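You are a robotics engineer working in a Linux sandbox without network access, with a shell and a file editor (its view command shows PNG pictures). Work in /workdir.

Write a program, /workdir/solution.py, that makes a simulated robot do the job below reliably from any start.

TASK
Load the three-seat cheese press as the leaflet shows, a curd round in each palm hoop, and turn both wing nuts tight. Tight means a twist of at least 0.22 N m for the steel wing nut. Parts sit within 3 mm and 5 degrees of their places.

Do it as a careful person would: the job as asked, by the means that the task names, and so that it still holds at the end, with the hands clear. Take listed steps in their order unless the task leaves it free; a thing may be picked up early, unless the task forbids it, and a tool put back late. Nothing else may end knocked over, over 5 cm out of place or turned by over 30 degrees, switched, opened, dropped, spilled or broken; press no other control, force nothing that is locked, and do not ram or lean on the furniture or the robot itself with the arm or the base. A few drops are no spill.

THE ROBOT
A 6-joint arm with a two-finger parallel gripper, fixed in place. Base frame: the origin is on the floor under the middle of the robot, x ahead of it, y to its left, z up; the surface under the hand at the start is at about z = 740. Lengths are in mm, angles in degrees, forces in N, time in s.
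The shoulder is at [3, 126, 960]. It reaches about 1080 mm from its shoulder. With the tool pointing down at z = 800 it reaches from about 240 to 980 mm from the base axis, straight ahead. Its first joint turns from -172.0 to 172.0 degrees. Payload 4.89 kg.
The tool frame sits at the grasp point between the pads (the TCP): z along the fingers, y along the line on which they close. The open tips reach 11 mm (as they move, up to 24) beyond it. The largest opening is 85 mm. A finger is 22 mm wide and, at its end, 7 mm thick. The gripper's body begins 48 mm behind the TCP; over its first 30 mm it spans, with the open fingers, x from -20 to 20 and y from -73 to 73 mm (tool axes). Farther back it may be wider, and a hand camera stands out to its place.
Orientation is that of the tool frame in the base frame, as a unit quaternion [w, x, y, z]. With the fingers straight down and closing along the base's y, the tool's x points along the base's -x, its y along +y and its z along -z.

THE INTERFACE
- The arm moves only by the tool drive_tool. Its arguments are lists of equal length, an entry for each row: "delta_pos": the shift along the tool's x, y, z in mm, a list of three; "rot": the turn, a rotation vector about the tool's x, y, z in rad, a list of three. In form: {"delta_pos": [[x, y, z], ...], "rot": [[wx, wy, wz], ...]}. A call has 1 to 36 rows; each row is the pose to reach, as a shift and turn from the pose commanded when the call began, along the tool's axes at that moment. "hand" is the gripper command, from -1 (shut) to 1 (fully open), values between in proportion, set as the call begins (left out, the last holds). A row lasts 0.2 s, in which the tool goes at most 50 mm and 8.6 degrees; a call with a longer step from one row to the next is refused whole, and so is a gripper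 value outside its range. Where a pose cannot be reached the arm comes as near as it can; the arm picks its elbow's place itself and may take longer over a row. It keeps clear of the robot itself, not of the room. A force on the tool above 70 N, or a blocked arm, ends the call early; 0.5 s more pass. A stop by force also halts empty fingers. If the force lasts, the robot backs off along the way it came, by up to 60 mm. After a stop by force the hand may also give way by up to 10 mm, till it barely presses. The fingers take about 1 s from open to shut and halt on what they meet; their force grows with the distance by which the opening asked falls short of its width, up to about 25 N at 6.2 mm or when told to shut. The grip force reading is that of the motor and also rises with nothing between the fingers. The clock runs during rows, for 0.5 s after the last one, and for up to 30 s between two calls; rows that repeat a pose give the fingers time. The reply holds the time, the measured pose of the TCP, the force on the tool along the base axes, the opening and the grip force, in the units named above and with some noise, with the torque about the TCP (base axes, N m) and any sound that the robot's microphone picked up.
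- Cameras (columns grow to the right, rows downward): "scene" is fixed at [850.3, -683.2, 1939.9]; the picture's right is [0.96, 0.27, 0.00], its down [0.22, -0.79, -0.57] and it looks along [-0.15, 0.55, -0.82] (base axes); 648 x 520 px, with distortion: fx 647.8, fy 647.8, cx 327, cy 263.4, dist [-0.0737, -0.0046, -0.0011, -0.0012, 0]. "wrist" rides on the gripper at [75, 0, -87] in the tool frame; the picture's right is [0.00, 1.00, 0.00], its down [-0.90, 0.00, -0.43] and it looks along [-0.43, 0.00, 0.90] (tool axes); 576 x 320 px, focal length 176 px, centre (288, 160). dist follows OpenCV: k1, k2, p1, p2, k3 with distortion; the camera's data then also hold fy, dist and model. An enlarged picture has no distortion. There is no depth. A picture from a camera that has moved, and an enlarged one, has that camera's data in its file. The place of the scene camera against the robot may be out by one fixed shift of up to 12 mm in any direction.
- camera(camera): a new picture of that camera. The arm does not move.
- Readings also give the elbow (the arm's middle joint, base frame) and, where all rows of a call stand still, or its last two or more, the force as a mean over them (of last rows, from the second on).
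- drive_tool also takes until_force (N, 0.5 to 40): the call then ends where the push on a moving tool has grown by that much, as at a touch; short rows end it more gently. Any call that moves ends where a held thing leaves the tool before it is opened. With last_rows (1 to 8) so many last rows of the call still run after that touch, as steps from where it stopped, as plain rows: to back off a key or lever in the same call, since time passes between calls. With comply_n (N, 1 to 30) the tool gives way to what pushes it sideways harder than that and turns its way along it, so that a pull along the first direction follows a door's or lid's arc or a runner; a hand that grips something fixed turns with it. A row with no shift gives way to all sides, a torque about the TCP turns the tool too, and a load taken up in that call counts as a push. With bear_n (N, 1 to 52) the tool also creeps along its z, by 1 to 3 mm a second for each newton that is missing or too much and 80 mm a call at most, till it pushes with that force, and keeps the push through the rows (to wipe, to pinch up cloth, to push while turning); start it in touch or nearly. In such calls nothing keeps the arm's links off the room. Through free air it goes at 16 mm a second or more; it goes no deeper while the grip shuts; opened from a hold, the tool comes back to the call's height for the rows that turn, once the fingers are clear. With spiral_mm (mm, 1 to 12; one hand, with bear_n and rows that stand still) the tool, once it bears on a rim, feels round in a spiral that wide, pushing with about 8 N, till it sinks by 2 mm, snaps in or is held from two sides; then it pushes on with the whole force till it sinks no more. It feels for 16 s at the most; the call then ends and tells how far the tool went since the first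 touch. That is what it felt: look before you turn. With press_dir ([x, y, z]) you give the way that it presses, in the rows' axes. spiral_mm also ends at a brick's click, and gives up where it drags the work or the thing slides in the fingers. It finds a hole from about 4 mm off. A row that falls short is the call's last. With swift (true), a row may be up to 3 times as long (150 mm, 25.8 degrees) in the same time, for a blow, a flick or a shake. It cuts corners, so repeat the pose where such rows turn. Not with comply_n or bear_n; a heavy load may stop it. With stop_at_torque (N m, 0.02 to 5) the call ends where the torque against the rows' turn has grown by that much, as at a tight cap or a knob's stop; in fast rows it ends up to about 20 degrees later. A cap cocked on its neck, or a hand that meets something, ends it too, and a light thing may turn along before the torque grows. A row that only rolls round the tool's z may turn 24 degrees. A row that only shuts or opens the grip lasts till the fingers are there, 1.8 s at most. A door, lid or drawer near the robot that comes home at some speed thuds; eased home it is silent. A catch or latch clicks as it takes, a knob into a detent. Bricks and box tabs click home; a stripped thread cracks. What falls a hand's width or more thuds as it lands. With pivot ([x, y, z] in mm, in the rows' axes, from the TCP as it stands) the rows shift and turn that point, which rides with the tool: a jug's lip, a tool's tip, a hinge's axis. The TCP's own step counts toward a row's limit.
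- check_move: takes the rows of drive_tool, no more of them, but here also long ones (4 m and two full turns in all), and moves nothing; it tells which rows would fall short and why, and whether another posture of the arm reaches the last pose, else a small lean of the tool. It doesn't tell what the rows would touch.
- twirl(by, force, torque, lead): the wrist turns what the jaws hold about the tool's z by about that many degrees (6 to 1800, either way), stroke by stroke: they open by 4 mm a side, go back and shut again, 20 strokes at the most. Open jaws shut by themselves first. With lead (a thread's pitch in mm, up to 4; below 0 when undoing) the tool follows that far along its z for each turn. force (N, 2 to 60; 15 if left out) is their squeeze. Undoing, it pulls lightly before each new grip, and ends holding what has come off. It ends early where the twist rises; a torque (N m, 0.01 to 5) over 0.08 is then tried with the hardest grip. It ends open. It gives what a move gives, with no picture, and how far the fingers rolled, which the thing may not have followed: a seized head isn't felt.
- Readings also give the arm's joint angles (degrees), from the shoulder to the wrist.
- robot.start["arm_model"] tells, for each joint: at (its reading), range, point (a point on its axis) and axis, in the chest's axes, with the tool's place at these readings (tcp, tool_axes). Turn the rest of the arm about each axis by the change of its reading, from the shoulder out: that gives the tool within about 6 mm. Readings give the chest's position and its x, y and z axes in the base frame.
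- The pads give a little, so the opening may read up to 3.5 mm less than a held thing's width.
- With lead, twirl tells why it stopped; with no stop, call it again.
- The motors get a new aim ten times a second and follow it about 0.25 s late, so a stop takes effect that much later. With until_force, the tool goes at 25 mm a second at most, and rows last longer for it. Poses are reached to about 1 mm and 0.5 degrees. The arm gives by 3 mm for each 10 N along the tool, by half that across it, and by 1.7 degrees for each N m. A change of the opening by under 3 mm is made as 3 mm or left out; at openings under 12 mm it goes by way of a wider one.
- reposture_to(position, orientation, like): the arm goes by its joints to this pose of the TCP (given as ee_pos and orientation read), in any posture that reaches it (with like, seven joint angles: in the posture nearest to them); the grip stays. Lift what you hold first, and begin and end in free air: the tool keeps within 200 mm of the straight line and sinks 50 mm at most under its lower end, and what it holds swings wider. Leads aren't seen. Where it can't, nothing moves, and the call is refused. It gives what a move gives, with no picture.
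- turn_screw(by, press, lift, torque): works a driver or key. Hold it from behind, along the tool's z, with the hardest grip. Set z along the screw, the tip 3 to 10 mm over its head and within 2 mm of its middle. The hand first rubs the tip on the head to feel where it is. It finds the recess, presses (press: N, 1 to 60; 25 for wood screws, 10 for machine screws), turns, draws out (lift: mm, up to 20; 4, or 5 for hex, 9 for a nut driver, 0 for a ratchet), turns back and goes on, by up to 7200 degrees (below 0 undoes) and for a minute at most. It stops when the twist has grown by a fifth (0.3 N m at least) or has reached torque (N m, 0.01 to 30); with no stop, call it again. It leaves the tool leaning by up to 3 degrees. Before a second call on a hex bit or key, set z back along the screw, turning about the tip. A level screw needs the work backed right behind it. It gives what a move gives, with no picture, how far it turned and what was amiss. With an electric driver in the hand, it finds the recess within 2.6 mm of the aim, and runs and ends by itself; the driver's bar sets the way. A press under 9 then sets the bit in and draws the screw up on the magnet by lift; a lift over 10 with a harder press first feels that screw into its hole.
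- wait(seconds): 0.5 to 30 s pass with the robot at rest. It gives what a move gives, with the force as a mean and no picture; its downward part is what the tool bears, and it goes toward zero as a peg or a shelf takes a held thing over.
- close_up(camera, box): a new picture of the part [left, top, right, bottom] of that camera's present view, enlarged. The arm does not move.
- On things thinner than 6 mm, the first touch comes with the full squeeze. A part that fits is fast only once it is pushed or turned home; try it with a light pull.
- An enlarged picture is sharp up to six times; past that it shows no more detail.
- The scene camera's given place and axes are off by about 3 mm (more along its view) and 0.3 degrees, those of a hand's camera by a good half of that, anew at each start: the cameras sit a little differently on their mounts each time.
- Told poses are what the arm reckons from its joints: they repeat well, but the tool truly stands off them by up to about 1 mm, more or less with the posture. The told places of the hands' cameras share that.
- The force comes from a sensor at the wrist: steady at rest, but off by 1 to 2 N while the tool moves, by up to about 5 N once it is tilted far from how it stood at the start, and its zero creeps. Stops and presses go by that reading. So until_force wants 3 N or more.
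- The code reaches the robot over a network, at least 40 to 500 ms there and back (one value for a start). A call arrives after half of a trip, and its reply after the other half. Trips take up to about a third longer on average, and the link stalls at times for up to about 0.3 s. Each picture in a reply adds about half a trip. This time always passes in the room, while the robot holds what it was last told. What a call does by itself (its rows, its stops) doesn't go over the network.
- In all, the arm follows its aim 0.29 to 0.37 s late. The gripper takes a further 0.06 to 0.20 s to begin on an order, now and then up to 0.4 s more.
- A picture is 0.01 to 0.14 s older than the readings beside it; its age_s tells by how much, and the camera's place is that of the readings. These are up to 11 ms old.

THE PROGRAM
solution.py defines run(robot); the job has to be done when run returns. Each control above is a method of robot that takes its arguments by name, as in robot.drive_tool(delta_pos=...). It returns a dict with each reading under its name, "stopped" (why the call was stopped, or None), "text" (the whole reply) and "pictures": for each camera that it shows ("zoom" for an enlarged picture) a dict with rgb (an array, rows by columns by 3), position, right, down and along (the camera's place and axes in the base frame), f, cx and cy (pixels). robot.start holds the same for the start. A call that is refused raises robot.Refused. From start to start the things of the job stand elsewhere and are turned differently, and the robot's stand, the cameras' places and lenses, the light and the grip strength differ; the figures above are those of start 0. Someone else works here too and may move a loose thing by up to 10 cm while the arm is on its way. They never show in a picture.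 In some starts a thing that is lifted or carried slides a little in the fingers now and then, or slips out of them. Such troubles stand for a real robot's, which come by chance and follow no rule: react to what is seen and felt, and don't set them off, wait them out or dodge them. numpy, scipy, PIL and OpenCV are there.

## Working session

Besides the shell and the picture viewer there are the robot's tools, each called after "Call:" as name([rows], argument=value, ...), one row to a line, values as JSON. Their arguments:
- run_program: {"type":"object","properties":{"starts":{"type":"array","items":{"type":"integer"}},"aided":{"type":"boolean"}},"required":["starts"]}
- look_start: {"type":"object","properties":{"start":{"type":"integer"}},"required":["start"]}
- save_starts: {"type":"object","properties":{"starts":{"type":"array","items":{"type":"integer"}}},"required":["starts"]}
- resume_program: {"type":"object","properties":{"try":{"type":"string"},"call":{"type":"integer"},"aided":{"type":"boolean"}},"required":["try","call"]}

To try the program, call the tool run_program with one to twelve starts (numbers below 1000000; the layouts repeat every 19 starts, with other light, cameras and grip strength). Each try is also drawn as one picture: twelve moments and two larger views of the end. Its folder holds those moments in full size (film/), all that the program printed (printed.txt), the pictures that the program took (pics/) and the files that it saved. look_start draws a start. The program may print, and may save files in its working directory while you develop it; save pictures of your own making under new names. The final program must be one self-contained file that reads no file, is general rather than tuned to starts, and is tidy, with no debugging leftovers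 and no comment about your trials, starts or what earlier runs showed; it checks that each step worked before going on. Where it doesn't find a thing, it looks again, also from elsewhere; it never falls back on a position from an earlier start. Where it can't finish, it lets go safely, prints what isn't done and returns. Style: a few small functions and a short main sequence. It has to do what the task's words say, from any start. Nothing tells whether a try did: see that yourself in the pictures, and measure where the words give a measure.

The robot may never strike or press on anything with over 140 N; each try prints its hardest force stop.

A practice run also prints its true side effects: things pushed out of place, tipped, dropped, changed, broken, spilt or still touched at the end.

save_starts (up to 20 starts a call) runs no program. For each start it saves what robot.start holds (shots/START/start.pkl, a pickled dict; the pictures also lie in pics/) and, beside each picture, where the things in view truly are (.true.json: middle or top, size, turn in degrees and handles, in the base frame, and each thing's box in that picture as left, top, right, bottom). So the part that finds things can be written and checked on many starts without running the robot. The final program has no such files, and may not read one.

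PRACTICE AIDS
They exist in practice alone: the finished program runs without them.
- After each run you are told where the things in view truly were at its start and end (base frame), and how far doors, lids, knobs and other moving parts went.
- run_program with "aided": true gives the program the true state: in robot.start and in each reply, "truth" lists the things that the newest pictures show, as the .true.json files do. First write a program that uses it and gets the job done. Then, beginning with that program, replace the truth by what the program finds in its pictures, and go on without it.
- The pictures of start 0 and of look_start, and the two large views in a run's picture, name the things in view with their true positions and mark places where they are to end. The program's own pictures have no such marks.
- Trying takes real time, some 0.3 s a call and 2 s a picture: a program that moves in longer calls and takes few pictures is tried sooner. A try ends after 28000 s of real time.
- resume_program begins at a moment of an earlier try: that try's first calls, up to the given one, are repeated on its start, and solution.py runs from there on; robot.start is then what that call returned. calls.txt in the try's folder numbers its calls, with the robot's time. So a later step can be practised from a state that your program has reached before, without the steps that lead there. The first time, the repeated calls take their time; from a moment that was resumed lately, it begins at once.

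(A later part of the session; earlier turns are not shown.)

Call:
run_program(starts=[321,324,325,326], aided=true)

```text
start 321: the program ran to its end; ended at 1569 s after 568 calls; force stops 0; side effects: none; picture: runs/047_start321/film.png
truly, at the start (base frame, mm): three-seat press bed middle [503.0, -201.0, 805.0], turned -96.0 degrees; plaited palm hoop middle [539.0, -413.0, 762.0], turned -97.0 degrees; fresh curd round middle [387.0, 128.0, 755.0], turned 97.0 degrees; beech follower middle [307.0, -341.0, 758.0], turned 59.0 degrees; plaited palm hoop middle [655.0, -537.0, 762.0], turned -93.0 degrees; fresh curd round middle [603.0, 0.0, 755.0], turned 91.0 degrees; beech follower middle [256.0, -468.0, 758.0], turned 167.0 degrees; plaited palm hoop middle [447.0, -549.0, 762.0], turned -29.0 degrees; fresh curd round middle [437.0, 291.0, 755.0], turned -136.0 degrees; beech follower middle [349.0, -195.0, 758.0], turned 17.0 degrees; dark press beam middle [653.0, -239.0, 750.0], turned 100.0 degrees; brass collar middle [603.0, 73.0, 746.0], turned 2.0 degrees; brass collar middle [618.0, 130.0, 746.0], turned 135.0 degrees; steel wing nut middle [694.0, 45.0, 747.0], turned -98.0 degrees; steel wing nut middle [653.0, 226.0, 747.0], turned -39.0 degrees; white draining board middle [485.0, 100.0, 745.0], turned -90.0 degrees
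truly, at the end (base frame, mm): three-seat press bed middle [504.0, -201.0, 805.0], turned -96.0 degrees; plaited palm hoop middle [496.0, -280.0, 783.0], turned -157.0 degrees; beech follower middle [504.0, -201.0, 809.0], turned 38.0 degrees; plaited palm hoop middle [512.0, -121.0, 783.0], turned -129.0 degrees; beech follower middle [512.0, -122.0, 809.0], turned 161.0 degrees; plaited palm hoop middle [504.0, -201.0, 783.0], turned -91.0 degrees; beech follower middle [496.0, -280.0, 809.0], turned -18.0 degrees; dark press beam middle [504.0, -201.0, 837.0], turned 84.0 degrees; brass collar middle [491.0, -331.0, 853.0], turned -79.0 degrees; brass collar middle [516.0, -72.0, 853.0], turned -28.0 degrees; steel wing nut middle [491.0, -330.0, 877.0], turned -41.0 degrees; steel wing nut middle [517.0, -72.0, 878.0], turned -16.0 degrees; white draining board middle [485.0, 100.0, 745.0], turned -90.0 degrees; press leaflet middle [858.0, -274.0, 873.0], turned -81.0 degrees
Trying again: a part has slipped
Trying again: a collar is no longer where it was
Trying again: the fingers met something beside a collar
Trying again: a part has slipped
Trying again: a part has slipped
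loaded; drops 8

start 324: the program ran to its end; ended at 1918 s after 623 calls; force stops 0; side effects: none; picture: runs/047_start324/film.png
truly, at the start (base frame, mm): three-seat press bed middle [568.0, 294.0, 805.0], turned -49.0 degrees; plaited palm hoop middle [688.0, 51.0, 762.0], turned -93.0 degrees; fresh curd round middle [428.0, 668.0, 755.0], turned -20.0 degrees; beech follower middle [909.0, -88.0, 758.0], turned 126.0 degrees; plaited palm hoop middle [956.0, 100.0, 762.0], turned 16.0 degrees; fresh curd round middle [243.0, 544.0, 761.0], turned -54.0 degrees; beech follower middle [785.0, 267.0, 758.0], turned 53.0 degrees; plaited palm hoop middle [615.0, -23.0, 762.0], turned 13.0 degrees; fresh curd round middle [525.0, 606.0, 755.0], turned -17.0 degrees; beech follower middle [870.0, 220.0, 758.0], turned -159.0 degrees; dark press beam middle [651.0, 430.0, 750.0], turned 127.0 degrees; brass collar middle [407.0, 591.0, 746.0], turned 177.0 degrees; brass collar middle [167.0, 409.0, 746.0], turned -120.0 degrees; steel wing nut middle [306.0, 665.0, 747.0], turned 103.0 degrees; steel wing nut middle [391.0, 300.0, 747.0], turned 18.0 degrees
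truly, at the end (base frame, mm): three-seat press bed middle [569.0, 295.0, 805.0], turned -49.0 degrees; plaited palm hoop middle [622.0, 235.0, 783.0], turned -3.0 degrees; beech follower middle [516.0, 354.0, 809.0], turned -90.0 degrees; plaited palm hoop middle [516.0, 354.0, 783.0], turned -156.0 degrees; beech follower middle [621.0, 235.0, 809.0], turned 5.0 degrees; plaited palm hoop middle [569.0, 295.0, 783.0], turned -22.0 degrees; beech follower middle [569.0, 295.0, 809.0], turned 153.0 degrees; dark press beam middle [569.0, 294.0, 837.0], turned 131.0 degrees; brass collar middle [655.0, 197.0, 853.0], turned 84.0 degrees; brass collar middle [482.0, 392.0, 853.0], turned 131.0 degrees; steel wing nut middle [508.0, 416.0, 781.0], turned 178.0 degrees; steel wing nut middle [654.0, 197.0, 877.0], turned -164.0 degrees; white draining board middle [351.0, 480.0, 745.0], turned -48.0 degrees
Trying again: a hoop is no longer where it was
Stopped a nut is lost Slot(name='nut', along=130.0, rim=129.3, release=126.4, rest=125.5, under='collar') drops 10

start 325: the program ran to its end; ended at 1347 s after 466 calls; force stops 0; side effects: none; picture: runs/047_start325/film.png
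truly, at the start (base frame, mm): three-seat press bed middle [570.0, 205.0, 805.0], turned -44.0 degrees; plaited palm hoop middle [780.0, 47.0, 762.0], turned -110.0 degrees; fresh curd round middle [211.0, 379.0, 755.0], turned -24.0 degrees; beech follower middle [451.0, 94.0, 758.0], turned 82.0 degrees; plaited palm hoop middle [965.0, -118.0, 762.0], turned 112.0 degrees; fresh curd round middle [362.0, 386.0, 765.0], turned 7.0 degrees; beech follower middle [591.0, 19.0, 758.0], turned -71.0 degrees; plaited palm hoop middle [919.0, -15.0, 762.0], turned 83.0 degrees; fresh curd round middle [647.0, 396.0, 755.0], turned 88.0 degrees; beech follower middle [670.0, -84.0, 758.0], turned -108.0 degrees; dark press beam middle [795.0, 211.0, 750.0], turned 143.0 degrees; brass collar middle [501.0, 421.0, 746.0], turned -48.0 degrees; brass collar middle [438.0, 518.0, 746.0], turned 89.0 degrees; steel wing nut middle [574.0, 345.0, 747.0], turned 94.0 degrees; steel wing nut middle [379.0, 615.0, 747.0], turned 82.0 degrees
truly, at the end (base frame, mm): three-seat press bed middle [570.0, 205.0, 805.0], turned -44.0 degrees; plaited palm hoop middle [628.0, 149.0, 783.0], turned -164.0 degrees; beech follower middle [628.0, 149.0, 809.0], turned 54.0 degrees; plaited palm hoop middle [513.0, 260.0, 783.0], turned 98.0 degrees; beech follower middle [570.0, 204.0, 809.0], turned -110.0 degrees; plaited palm hoop middle [570.0, 205.0, 783.0], turned 39.0 degrees; beech follower middle [513.0, 261.0, 809.0], turned 164.0 degrees; dark press beam middle [570.0, 204.0, 837.0], turned 136.0 degrees; brass collar middle [664.0, 115.0, 853.0], turned -123.0 degrees; brass collar middle [476.0, 296.0, 853.0], turned 14.0 degrees; steel wing nut middle [379.0, 615.0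, 747.0], turned 82.0 degrees; white draining board middle [351.0, 426.0, 745.0], turned -60.0 degrees
Trying again: the fingers missed a follower
Trying again: the arm fell short
Trying again: a follower is no longer where it was
Trying again: a part has slipped
Trying again: a part has slipped
Stopped a nut is lost Slot(name='nut', along=-130.0, rim=129.3, release=126.4, rest=125.5, under='collar') drops 8

start 326: the program ran to its end; ended at 1740 s after 608 calls; force stops 0; side effects: none; picture: runs/047_start326/film.png
truly, at the start (base frame, mm): three-seat press bed middle [597.0, 182.0, 805.0], turned -45.0 degrees; plaited palm hoop middle [511.0, 47.0, 762.0], turned -97.0 degrees; fresh curd round middle [481.0, 422.0, 755.0], turned 82.0 degrees; beech follower middle [844.0, 54.0, 758.0], turned -160.0 degrees; plaited palm hoop middle [925.0, -6.0, 762.0], turned 131.0 degrees; fresh curd round middle [359.0, 234.0, 755.0], turned -174.0 degrees; beech follower middle [806.0, -123.0, 758.0], turned 30.0 degrees; plaited palm hoop middle [1013.0, -111.0, 762.0], turned 149.0 degrees; fresh curd round middle [391.0, 333.0, 765.0], turned 165.0 degrees; beech follower middle [618.0, -23.0, 758.0], turned -161.0 degrees; dark press beam middle [697.0, 242.0, 750.0], turned -41.0 degrees; brass collar middle [404.0, 185.0, 746.0], turned 49.0 degrees; brass collar middle [748.0, 280.0, 746.0], turned 153.0 degrees; steel wing nut middle [400.0, 511.0, 747.0], turned 102.0 degrees; steel wing nut middle [211.0, 367.0, 747.0], turned 3.0 degrees
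truly, at the end (base frame, mm): three-seat press bed middle [597.0, 182.0, 805.0], turned -45.0 degrees; plaited palm hoop middle [654.0, 125.0, 783.0], turned -138.0 degrees; beech follower middle [597.0, 183.0, 809.0], turned 170.0 degrees; plaited palm hoop middle [597.0, 182.0, 783.0], turned 96.0 degrees; beech follower middle [540.0, 239.0, 809.0], turned 16.0 degrees; plaited palm hoop middle [541.0, 238.0, 783.0], turned 132.0 degrees; beech follower middle [654.0, 125.0, 809.0], turned 51.0 degrees; dark press beam middle [597.0, 182.0, 837.0], turned -45.0 degrees; brass collar middle [506.0, 275.0, 853.0], turned 3.0 degrees; brass collar middle [689.0, 90.0, 853.0], turned 92.0 degrees; steel wing nut middle [689.0, 90.0, 878.0], turned 145.0 degrees; press leaflet middle [907.0, 330.0, 873.0], turned -40.0 degrees; white draining board middle [393.0, 368.0, 745.0], turned -43.0 degrees
Trying again: a curd is no longer where it was
Trying again: a part has slipped
Trying again: a part has slipped
Trying again: a part has slipped
Trying again: a nut is no longer where it was
Trying again: a part has slipped
Trying again: the arm fell short
Trying again: the fingers missed a nut
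Trying again: a part has slipped
Trying again: a part has slipped
Stopped a nut is lost Slot(name='nut', along=130.0, rim=129.3, release=126.4, rest=125.5, under='collar') drops 6
```

```bash
cd /workdir && for s in 324 325 326; do echo == $s; grep -v '^    \|travel cost\|found' runs/047_start$s/trace.txt | awk '/DROPPED nut/{n=NR} {a[NR]=$0} END{for(i=n;i<=NR;i++)print a[i]}' | grep -v 'shows\|grasp' | cut -c1-175 | head -24; done
```

```text
== 324
  DROPPED nut [130. -34. 141.]
  MISHAP dropped for practice
  look nut 0.26 [512.4 406.4 775.8] tilt 48 moved 9.9 ERR [13.  -6.1  3.2] ttilt 0 dyaw -7
  look nut 0.25 [515.8 404.  774.4] tilt 46 moved 13.7 ERR [ 16.6 -11.    2.1] ttilt 0 dyaw 31
  search nut [508. 415. 881.]
  candidates [(0.39, [508.0, 416.0, 780.0]), (0.22, [676.0, 514.0, 747.0]), (0.2, [430.0, 428.0, 757.0]), (0.14, [393.0, 397.0, 757.0])]
  look nut 0.26 [507.5 416.3 768. ] tilt 0 moved 0.6 ERR [-0.5  0.3 -0.5] ttilt 0 dyaw 0
  look nut 0.26 [507.5 416.3 768. ] tilt 0 moved 0.6 ERR [-0.5  0.3 -0.5] ttilt 0 dyaw 0
  look nut 0.34 [663.6 506.1 748. ] tilt 51 moved 7.6 ERR [161.7  97.7 -25.1] ttilt 0 dyaw 17
  look nut 0.33 [659.6 509.  755. ] tilt 90 moved 6.5 ERR [162.9  98.3 -26. ] ttilt 0 dyaw -63
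  look nut 0.27 [439.3 420.3 759.4] tilt 93 moved 7.3 ERR [-77.1  13.5 -22.4] ttilt 0 dyaw 40
  look nut 0.29 [436.9 422.1 760.7] tilt 70 moved 7.2 ERR [-78.8  14.9 -16. ] ttilt 0 dyaw 74
  candidates [(0.51, [507.0, 417.0, 780.0]), (0.21, [669.0, 517.0, 756.0]), (0.16, [427.0, 431.0, 757.0]), (0.13, [399.0, 390.0, 757.0])]
  look nut 0.31 [507.5 416.2 768. ] tilt 0 moved 0.7 ERR [-0.5  0.2 -0.5] ttilt 0 dyaw 0
  look nut 0.3 [507.5 416.2 768. ] tilt 0 moved 0.7 ERR [-0.5  0.2 -0.5] ttilt 0 dyaw 0
  look nut 0.32 [662.8 506.4 748. ] tilt 51 moved 3.8 ERR [161.1  97.8 -25.1] ttilt 0 dyaw 15
  look nut 0.32 [658.4 514.4 755. ] tilt 90 moved 5.5 ERR [160.6  91.2 -26. ] ttilt 0 dyaw 57
  look nut 0.29 [436.7 418.6 770.1] tilt 95 moved 11.8 ERR [-79.8  11.7 -12. ] ttilt 0 dyaw 39
  look nut 0.32 [437.  421.6 762.1] tilt 75 moved 8.7 ERR [-79.   14.7 -15.6] ttilt 0 dyaw 67
  candidates [(0.54, [507.0, 417.0, 780.0]), (0.18, [676.0, 515.0, 747.0]), (0.17, [427.0, 431.0, 757.0]), (0.1, [460.0, 322.0, 752.0])]
  look nut 0.25 [507.4 416.1 768. ] tilt 0 moved 0.7 ERR [-0.6  0.1 -0.5] ttilt 0 dyaw 0
  look nut 0.25 [507.4 416.1 768. ] tilt 0 moved 0.7 ERR [-0.6  0.1 -0.5] ttilt 0 dyaw 0
  look nut 0.31 [663.5 506.2 748. ] tilt 51 moved 6.4 ERR [161.9  97.5 -25.1] ttilt 0 dyaw 14
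  look nut 0.34 [657.5 506.6 755. ] tilt 90 moved 8.9 ERR [160.8  96.  -26. ] ttilt 0 dyaw -62
== 325
  DROPPED nut [-130.  -29.  141.]
  MISHAP dropped for practice
  bed 0.61 [ 0.5 -0.2] 0.01 ERR [-0.3  0.1  0. ] ttilt 0 dyaw 0
  seated nut 0.05 [-1.1  2.3] 0.1 free [-1.   2.4 -0. ] 0.8 ERR [-20.8 -18.7  97. ] ttilt 0 dyaw -13
  look nut 0.08 [692.6 143.9 776. ] tilt 51 moved 12.3 ERR [14.7 -0.3  2.9] ttilt 0 dyaw 10
  look nut 0.08 [666.6 131.2 870. ] tilt 130 moved 17.7 ERR [-19.9   4.2  81. ] ttilt 0 dyaw 24
  search nut [684. 135. 881.]
  candidates [(0.11, [395.0, 341.0, 757.0]), (0.05, [404.0, 389.0, 767.0]), (0.05, [411.0, 327.0, 756.0]), (0.03, [463.0, 258.0, 865.0])]
  look nut 0.27 [369.9 322.1 760.2] tilt 103 moved 41.9 ERR [  -6.  -281.1   10.4] ttilt 103 dyaw 83
  look nut 0.29 [420.2 348.5 775.9] tilt 148 moved 15.1 ERR [  34.7 -267.3   18.2] ttilt 103 dyaw -35
  look nut 0.15 [416.7 371.2 750. ] tilt 0 moved 9.9 ERR [  37.7 -243.8   15.5] ttilt 103 dyaw 38
  look nut 0.23 [411.2 374.5 775.8] tilt 150 moved 4.2 ERR [  38.3 -241.8   18. ] ttilt 103 dyaw 32
  look nut 0.19 [431.  343.1 760.2] tilt 103 moved 15.6 ERR [  40.3 -268.6   10.4] ttilt 103 dyaw -7
  look nut 0.29 [423.9 355.5 765. ] tilt 90 moved 22.4 ERR [  36.4 -268.6   18. ] ttilt 103 dyaw 55
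  candidates [(0.29, [684.0, 136.0, 780.0]), (0.01, [606.0, 565.0, 756.0]), (-0.01, [383.0, 326.0, 757.0]), (-0.02, [418.0, 361.0, 757.0])]
  look nut 0.15 [697.9 103.6 748. ] tilt 51 moved 35.4 ERR [ 16.8 -22.8 -25.1] ttilt 0 dyaw 74
  look nut 0.18 [703.2 119.4 787.3] tilt 110 moved 25.6 ERR [  8.5 -18.3   2. ] ttilt 0 dyaw -20
  look nut 0.29 [602.  562.6 750.2] tilt 103 moved 4.9 ERR [235.2 -52.1   0.4] ttilt 103 dyaw 10
  look nut 0.28 [600.2 556.7 755. ] tilt 90 moved 2.8 ERR [228.4 -48.1   8. ] ttilt 103 dyaw 63
  look nut 0.26 [369.  321.2 760.2] tilt 103 moved 13.1 ERR [  -6.9 -282.    10.4] ttilt 103 dyaw 83
  look nut 0.26 [369.  321.1 760.2] tilt 103 moved 13.0 ERR [  -6.9 -282.1   10.4] ttilt 103 dyaw 83
  candidates [(0.3, [683.0, 136.0, 780.0]), (0.1, [588.0, 102.0, 755.0]), (0.08, [195.0, 126.0, 756.0]), (0.05, [880.0, 267.0, 756.0])]
  look nut 0.16 [710.8 122.1 760.5] tilt 93 moved 30.7 ERR [ 21.4 -24.5 -21.2] ttilt 0 dyaw 3
  look nut 0.21 [703.8 119.6 785.2] tilt 110 moved 26.1 ERR [  9.2 -18.3   0.1] ttilt 0 dyaw -20
== 326
  DROPPED nut [127. -40. 141.]
  MISHAP dropped for practice
  look nut 0.14 [531.5 302.5 776.1] tilt 51 moved 3.2 ERR [ 4.4 -0.5  2.9] ttilt 0 dyaw 20
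  look nut 0.15 [554.4 295.9 787.3] tilt 110 moved 20.7 ERR [ 17.9 -14.8   2. ] ttilt 0 dyaw 19
  search nut [534. 301. 881.]
  candidates [(0.43, [534.0, 300.0, 780.0]), (0.21, [474.0, 325.0, 757.0]), (0.2, [453.0, 280.0, 757.0]), (0.12, [726.0, 419.0, 747.0])]
  look nut 0.36 [534.3 299.5 768. ] tilt 0 moved 0.2 ERR [-1.7  0.5 -0.5] ttilt 0 dyaw -1
  look nut 0.36 [534.3 299.5 768. ] tilt 0 moved 0.2 ERR [-1.7  0.5 -0.5] ttilt 0 dyaw -1
  look nut 0.25 [485.4 316.8 761.1] tilt 97 moved 8.3 ERR [-59.9  26.  -21.5] ttilt 0 dyaw 54
  look nut 0.3 [482.6 327.8 765.8] tilt 91 moved 4.2 ERR [-61.9  19.6 -15.4] ttilt 0 dyaw -26
  look nut 0.28 [437.9 273.5 758. ] tilt 51 moved 16.3 ERR [-92.8 -17.4 -15.1] ttilt 0 dyaw 35
  look nut 0.26 [439.  275.5 760.2] tilt 103 moved 16.2 ERR [-97.2 -11.3 -23.6] ttilt 0 dyaw 15
  candidates [(0.37, [534.0, 300.0, 780.0]), (0.21, [696.0, 394.0, 756.0]), (0.19, [484.0, 317.0, 757.0]), (0.16, [467.0, 333.0, 757.0])]
  look nut 0.34 [534.1 299.7 768. ] tilt 0 moved 0.2 ERR [-1.9  0.7 -0.5] ttilt 0 dyaw 0
  look nut 0.34 [527. 300. 775.] tilt 50 moved 7.0 ERR [ 0.5 -0.6  2. ] ttilt 0 dyaw 20
  look nut 0.25 [700.4 386.  748. ] tilt 51 moved 11.2 ERR [173.8  84.4 -25.1] ttilt 0 dyaw -38
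  look nut 0.32 [694.8 390.  755. ] tilt 90 moved 6.7 ERR [167.2  81.7 -26. ] ttilt 0 dyaw 56
  look nut 0.22 [493.9 315.3 760.2] tilt 103 moved 3.4 ERR [-54.3  15.9 -23.6] ttilt 0 dyaw -74
  look nut 0.29 [485.8 316.6 765.3] tilt 91 moved 10.4 ERR [-58.6  26.8 -16.1] ttilt 0 dyaw 54
  candidates [(0.55, [534.0, 300.0, 780.0]), (0.2, [474.0, 327.0, 757.0]), (0.16, [697.0, 393.0, 756.0]), (0.15, [493.0, 310.0, 752.0])]
  look nut 0.37 [534.3 299.7 768. ] tilt 0 moved 0.3 ERR [-1.7  0.7 -0.5] ttilt 0 dyaw -1
  look nut 0.37 [534.3 299.7 768. ] tilt 0 moved 0.3 ERR [-1.7  0.7 -0.5] ttilt 0 dyaw -1
  look nut 0.21 [492.6 316.  760.2] tilt 103 moved 13.0 ERR [-55.6  16.7 -23.6] ttilt 0 dyaw -75
  look nut 0.31 [483.  329.4 770. ] tilt 108 moved 3.9 ERR [-61.2  21.8 -14.9] ttilt 0 dyaw 1
```

```bash
cd /workdir && ls && wc -l src/*.py && ls runs | tail -20
```

```text
build.py
dev.py
dev2.py
ds.py
e1.py
e2.py
e3.py
e4.py
e5.py
e6.py
ed.py
endpos.py
geo1.py
geo2.py
geo3.py
geo4.py
lastpics.py
lib0.py
lib1.py
mont.py
nutlog.py
old
ortho.py
pics
runs
seq.py
shots
show.py
sim.py
solution.py
src
st1.py
stage_beam.py
stage_dent.py
stage_load.py
stage_nut.py
start0
stats.py
storm.py
storm2.py
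t1.py
t10.py
t11.py
t12.py
t13.py
t14.py
t15.py
t16.py
t17.py
t18.py
t19.py
t2.py
t20.py
t21.py
t22.py
t23.py
t24.py
t25.py
t26.py
t27.py
t28.py
t29.py
t3.py
t30.py
t31.py
t32.py
t33.py
t34.py
t35.py
t36.py
t37.py
t38.py
t39.py
t4.py
t40.py
t41.py
t42.py
t43.py
t44.py
t45.py
t46.py
t47.py
t48.py
t5.py
t50.py
t51.py
t52.py
t53.py
t6.py
t7.py
t8.py
t9.py
tmp
tr.sh
x1.py
x2.py
x3.py
x4.py
   85 src/a_geom.py
  164 src/b_arm.py
  180 src/c_plan.py
  230 src/d_fit.py
  149 src/e_chart.py
   90 src/f_eye.py
  218 src/f_sight.py
  504 src/g_job.py
   26 src/t_log.py
 1646 total
045_start305
045_start307
045_start308
045_start311
046_start312
046_start313
046_start314
046_start315
046_start316
046_start317
046_start318
046_start319
046_start320
046_start321
046_start322
046_start323
047_start321
047_start324
047_start325
047_start326
```

```bash
cd /workdir && cat src/f_sight.py
```

```text
class Bench:
    """Finds the parts, keeps track of them, and moves the hand between them."""

    def __init__(self, arm):
        self.arm, self.eye, self.chart, self.parts = arm, Eye(arm), None, []

    def named(self, name):
        return [part for part in self.parts if part.name == name]

    def beside(self, part):
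        return [other for other in self.parts if other is not part]

    @property
    def bed(self):
        return self.named('bed')[0]

    def survey(self):
        """Finds the parts and the tall things round them; with parts missing, looks again from other places."""
        views = []
        for spacing in (20, 13, 9):
            views += self.eye.sweep(spacing)
            if not self.named('bed') and self.find(Chart(views), 'bed', 1):
                self.eye.align(self.bed)
            self.chart = Chart(views)
            for name, kind in KINDS.items():
                if self.named('bed') and len(self.named(name)) < kind.count:
                    self.find(self.chart, name, kind.count - len(self.named(name)), usual=spacing == 20)
            missing = [name for name, kind in KINDS.items() if len(self.named(name)) < kind.count and name != 'board']
            if not missing:
                self.chart.mark_bounds(self.parts)
                return
        raise Trouble('not to be found: ' + ', '.join(missing))

    def candidates(self, chart, name, count, usual):
        """Likely further parts of a kind and their scores, best first."""
        tilts = KINDS[name].tilts[:1 if usual else None]
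        tries = [(spot, rests(name, tilts, yaws=yaw + np.arange(-3, 4, 1.5) if KINDS[name].slab else None), 14)
                 for spot, yaw in chart.peaks(name, self.parts)]
        supports = [part for part in self.parts if part.kind.slab and not KINDS[name].slab]
        for support in self.named('board') * (name == 'curd') if usual else supports:
            tiles = box(*(np.arange(-200, 201, 50),) * 2, (0,)) + support.middle[:3, 3]
            poses = rests(name, tilts, (support.top - TABLE,)) + rests(name, (20,))
            tries += [(spot, poses, 25) for spot in tiles[support.gap(tiles) < 35] if chart.facing(spot)]
        coarse, found = [], []
        for spot, poses, reach in tries:
            results = match(chart.facing(spot), name, [shift(*spot[:2]) @ pose for pose in poses], reach)
            coarse += [(score, pose, spot) for score, pose in ranked(name, results, self.parts)[:1]]
        fine = [recognise(chart.facing(spot), name, [pose], 2, self.parts)
                for _, pose, spot in ranked(name, coarse)[:count + 4]]
        for score, pose in ranked(name, fine):
            if not any(map(Part(name, pose).overlaps, self.parts + [part for _, part in found])):
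                found.append((score, Part(name, pose)))
        return found

    def find(self, chart, name, count, usual=True):
        """Adds up to so many further parts of a kind; tells whether there was one."""
        found = [part for score, part in self.candidates(chart, name, count, usual)[:count] if score > 0.33]
        for part in found: say('  found', name, np.round(part.pose[:3, 3], 1), round(tilt_of(part.pose)))  #dbg
        self.parts += found
        return bool(found)

    def surround(self, part):
        """Two wide views of the place of a part."""
        views = []
        for turn in (-45, 45):
            self.hover(part.middle, self.arm.bearing(part.pose) + turn, TABLE + 270, 85)
            TAG[0] = 'search ' + part.name  #dbg
            views.append(self.eye.zoom(part.points, 150))
        return views

    def search(self, part):
        """Finds a part that is not where it was: round that place first, then all over the table."""
        say('  search', part.name, np.round(part.pose[:3, 3]))  #dbg
        self.parts.remove(part)
        for spacing in (0, 18, 11):
            chart = Chart(self.eye.sweep(spacing) if spacing else self.surround(part))
            options = [(score - apart(found.pose, part.pose) / 1500, found)
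                       for score, found in self.candidates(chart, part.name, 12, False) if score > 0.15]
            say('  candidates', [(round(float(s), 2), np.round(f.middle[:3, 3]).tolist()) for s, f in ranked(part.name, options)[:4]])  #dbg
            for _, found in ranked(part.name, options)[:3]:
                across = heading(found.pose[:, 0]) if found.kind.slab else self.arm.bearing(found.pose)
                self.hover(found.middle, across)
                if self.look(found, 24):
                    self.parts.append(found)
                    return found
        raise Trouble(f'a {part.name} is lost')

    def look(self, part, reach):
        """Refines a loose part's pose from where the hand is; tells whether it is there."""
        TAG[0] = 'far ' + part.name  #dbg
        view, middle, others = self.eye.zoom(part.points, reach + 10), part.middle, self.beside(part)
        levels = [0] + [other.top - TABLE for other in others
                        if other.kind.slab and other.gap(at_height(middle, TABLE)[:3, 3]) < reach]
        yaws = heading(middle[:, 0]) + np.arange(-6, 7) if part.kind.slab else None
        for poses in [rests(part.name, part.kind.tilts, levels, yaws)] + ([tumbles(levels)] if part.name == 'nut' else []):
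            poses = [shift(*middle[:2, 3]) @ pose for pose in poses] + [part.pose]
            score, pose = recognise([view], part.name, poses, reach, others)
            say('  look', part.name, round(score, 2), np.round(pose[:3, 3], 1), 'tilt', round(tilt_of(pose)), 'moved', round(apart(pose, part.pose), 1), truth_error(Part(part.name, pose)))  #dbg
            if score > 0.4 and not any(map(Part(part.name, pose).overlaps, others)):
                part.pose = pose
                return True
        return False

    def shows(self, part):
        """Tells whether a part is seen where it is thought to be."""
        TAG[0] = 'under ' + part.name  #dbg
        score, _ = match([self.eye.zoom(part.points, 12)], part.name, [part.pose], 2.4, 1.2)[0]
        say('  shows', part.name, round(score, 2))  #dbg
        return score > 0.38

    def look_at_bed(self, reach):
        """Refines the bed's pose from high up, and moves what is loaded along with it; tells whether it is there."""
        bed, loaded = self.bed, [part for part in self.parts if part.loaded]
        TAG[0] = 'over bed'  #dbg
        view, pose = self.eye.zoom(bed.points, reach + 12), bed.pose
        if self.arm.held:
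            view.hide(self.arm.carried().points)
        if reach:
            turned = [pose @ spin('z', turn) for turn in np.arange(-30, 31, 1.5)]
            _, pose = ranked('bed', match([view], 'bed', turned, reach, 3))[0]
        else:
            for part in loaded:
                view.hide(part.points)
        pose = fit([view], 'bed', pose, (4, 4, 0, 0, 0, 2), (7, 5, 3), marks=False)
        score, pose = match([view], 'bed', [fit([view], 'bed', pose, (2, 2, 0, 0, 0, 1), (2, 1.2))], 0)[0]
        say('  bed', round(score, 2), np.round((inverse(bed.pose) @ pose)[:2, 3], 1), round(heading((inverse(bed.pose) @ pose)[:, 0]), 2), truth_error(Part('bed', pose)))  #dbg
        if score > 0.42:
            change = pose @ inverse(bed.pose)
            for part in loaded + [bed]:
                part.pose = change @ part.pose
        return score > 0.42

    def find_bed(self):
        """Goes high over the bed and takes its pose afresh."""
        self.arm.rise()
        for turn in (90, 0):
            across = heading(self.bed.pose[:, 0]) + turn
            across += 180 * (np.cos(np.radians(across - self.arm.bearing(self.bed.pose))) < 0)
            self.hover(self.bed.pose, across, TABLE + 280)
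            if self.look_at_bed(0) or self.look_at_bed(120):
                return
        raise Trouble('the bed is not to be seen')

    def look_in_hand(self):
        """Corrects the held part's place in the fingers, where they leave enough of it in view."""
        part, hold = self.arm.held
        if part.kind.oblong:
            return
        TAG[0] = 'held ' + part.name  #dbg
        view, tool, play = self.eye.zoom(self.arm.carried().points, 10), self.arm.pose, (2, 0.5, 3, 0.5, 1.5, 0)
        poses = [fit([view], part.name, tool @ shift(z=slid) @ hold, play, axes=tool) for slid in (0, 5)]
        score, pose = ranked(part.name, match([view], part.name, poses, 0, 1.2))[0]
        slid = (inverse(tool) @ Part(part.name, pose).middle - Part(part.name, hold).middle)[:3, 3]
        say('  held', part.name, round(score, 2), np.round(slid, 1), round(tilt_of(pose), 1), truth_error(Part(part.name, pose)))  #dbg
        if score < (0.6 if part.name == 'curd' else 0.3):
            raise Mishap(f'the {part.name} is not in the fingers as it was')
        self.arm.held = part, shift(slid[0], 0, slid[2]) @ hold

    def seated(self, name, pose):
        """The pose of a part that is seen to sit at its place, or None. Of a curd, only the top face shows."""
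        TAG[0] = 'done ' + name  #dbg
        view, name = self.eye.zoom(Part(name, pose).points, 12), name.replace('curd', 'face')
        turns = range(0, 180, 6) if name == 'nut' else (0,)
        _, seen = ranked(name, match([view], name, [pose @ spin('z', turn) for turn in turns], 2.4, 1.2))[0]
        seen = fit([view], name, seen, (2, 2, 0, 0, 0, 10 * (name == 'nut')), (2, 1.2))
        score, _ = match([view], name, [seen], 0, 1.2)[0]
        free = fit([view], name, seen, (2, 2, 3, 3, 3, 3))  #dbg
        say('  seated', name, round(score, 2), np.round((seen - pose)[:2, 3], 1), round(heading((inverse(pose) @ seen)[:, 0]), 1), 'free', np.round((free - pose)[:3, 3], 1), round(tilt_of(free), 1), truth_error(Part(name, seen)))  #dbg
        return seen if score > 0.38 and apart(seen, pose) < 4.5 else None

    def room(self, poses, opening, target=None, hold=None):
        """For each pose, the least distance from the hand, and the target if held, to anything else."""
        fingers, body = hand_points(opening)
        load = [] if hold is None else [Part(target.name, hold).shell]
        points = np.array([moved(pose, np.vstack([body, fingers, *load])) for pose in poses])
        links = np.array([self.arm.links(pose) for pose in poses])
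        gaps = [part.gap(points[:, :len(body)] if part is target else points) for part in self.parts]
        gaps += [part.gap(links) - 10 for part in self.parts]
        gaps += [(points - self.arm.STAND).max(2), points[:, :len(body), 2] - TABLE + 5]
        known = np.hstack(gaps).min(1)
        overhead = np.maximum(self.chart.gap(links), links[..., 2] - TABLE - 190)
        charted = np.hstack([self.chart.gap(points), overhead]).min(1)
        # the parts still count where the chart leaves no room
        return np.minimum(known + 1.5 * np.minimum(charted, 0), charted)

    def plan(self, pose, opening=0, height=CRUISE):
        """The cost and the route with the most room; a load is carried no higher than it has to be."""
        arm, (part, hold) = self.arm, self.arm.held or (None, None)
        heights = [height]
        if part and height <= CRUISE:
            hang = max(end[2, 3] - Part(part.name, end @ hold).bottom for end in (arm.pose, pose))
            heights = [TABLE + hang + over for over in (30, 58, 100, 155)]
        options = []
        for level, height in enumerate(heights):
            for detour, reach in enumerate((900, 680, 560, 450)):
                route = arm.route(pose, height, reach)
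                lack = np.maximum(14 - self.room(route[::2], max(arm.opening, opening), part, hold), 0)
                beyond = not all(map(arm.reaches, route[::4]))
                options.append((lack @ lack + 1e4 * beyond + 8 * level + detour, route))
                if not lack.any():
                    break
        return min(options, key=lambda option: option[0])

    def travel(self, pose, opening=0, height=CRUISE):
        cost, route = self.plan(pose, opening, height)
        say('  travel cost', round(cost), 'height', round(route[0][2, 3] - TABLE))  #dbg
        self.arm.follow(route, pose, 34 if self.arm.held else 42, opening)

    def hover(self, pose, yaw, height=CRUISE, opening=0):
        """Brings the hand over a pose, or as near as its reach and the tall things allow."""
        arm, outward = self.arm, self.arm.bearing(pose)
        over = shift(*pose[:2, 3], height) @ spin('z', outward)
        options = [arm.within(arm.posture(over @ shift(ahead) @ attitude(turn)))
                   for ahead in sorted(range(-240, 121, 40), key=abs) for turn in (yaw - outward, 0)]
        options = [option for option in options if arm.reaches(option)]
        merits = np.minimum(self.room(options, opening or arm.opening), 15)
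        self.travel(options[np.argmax(merits)], opening, height)
```

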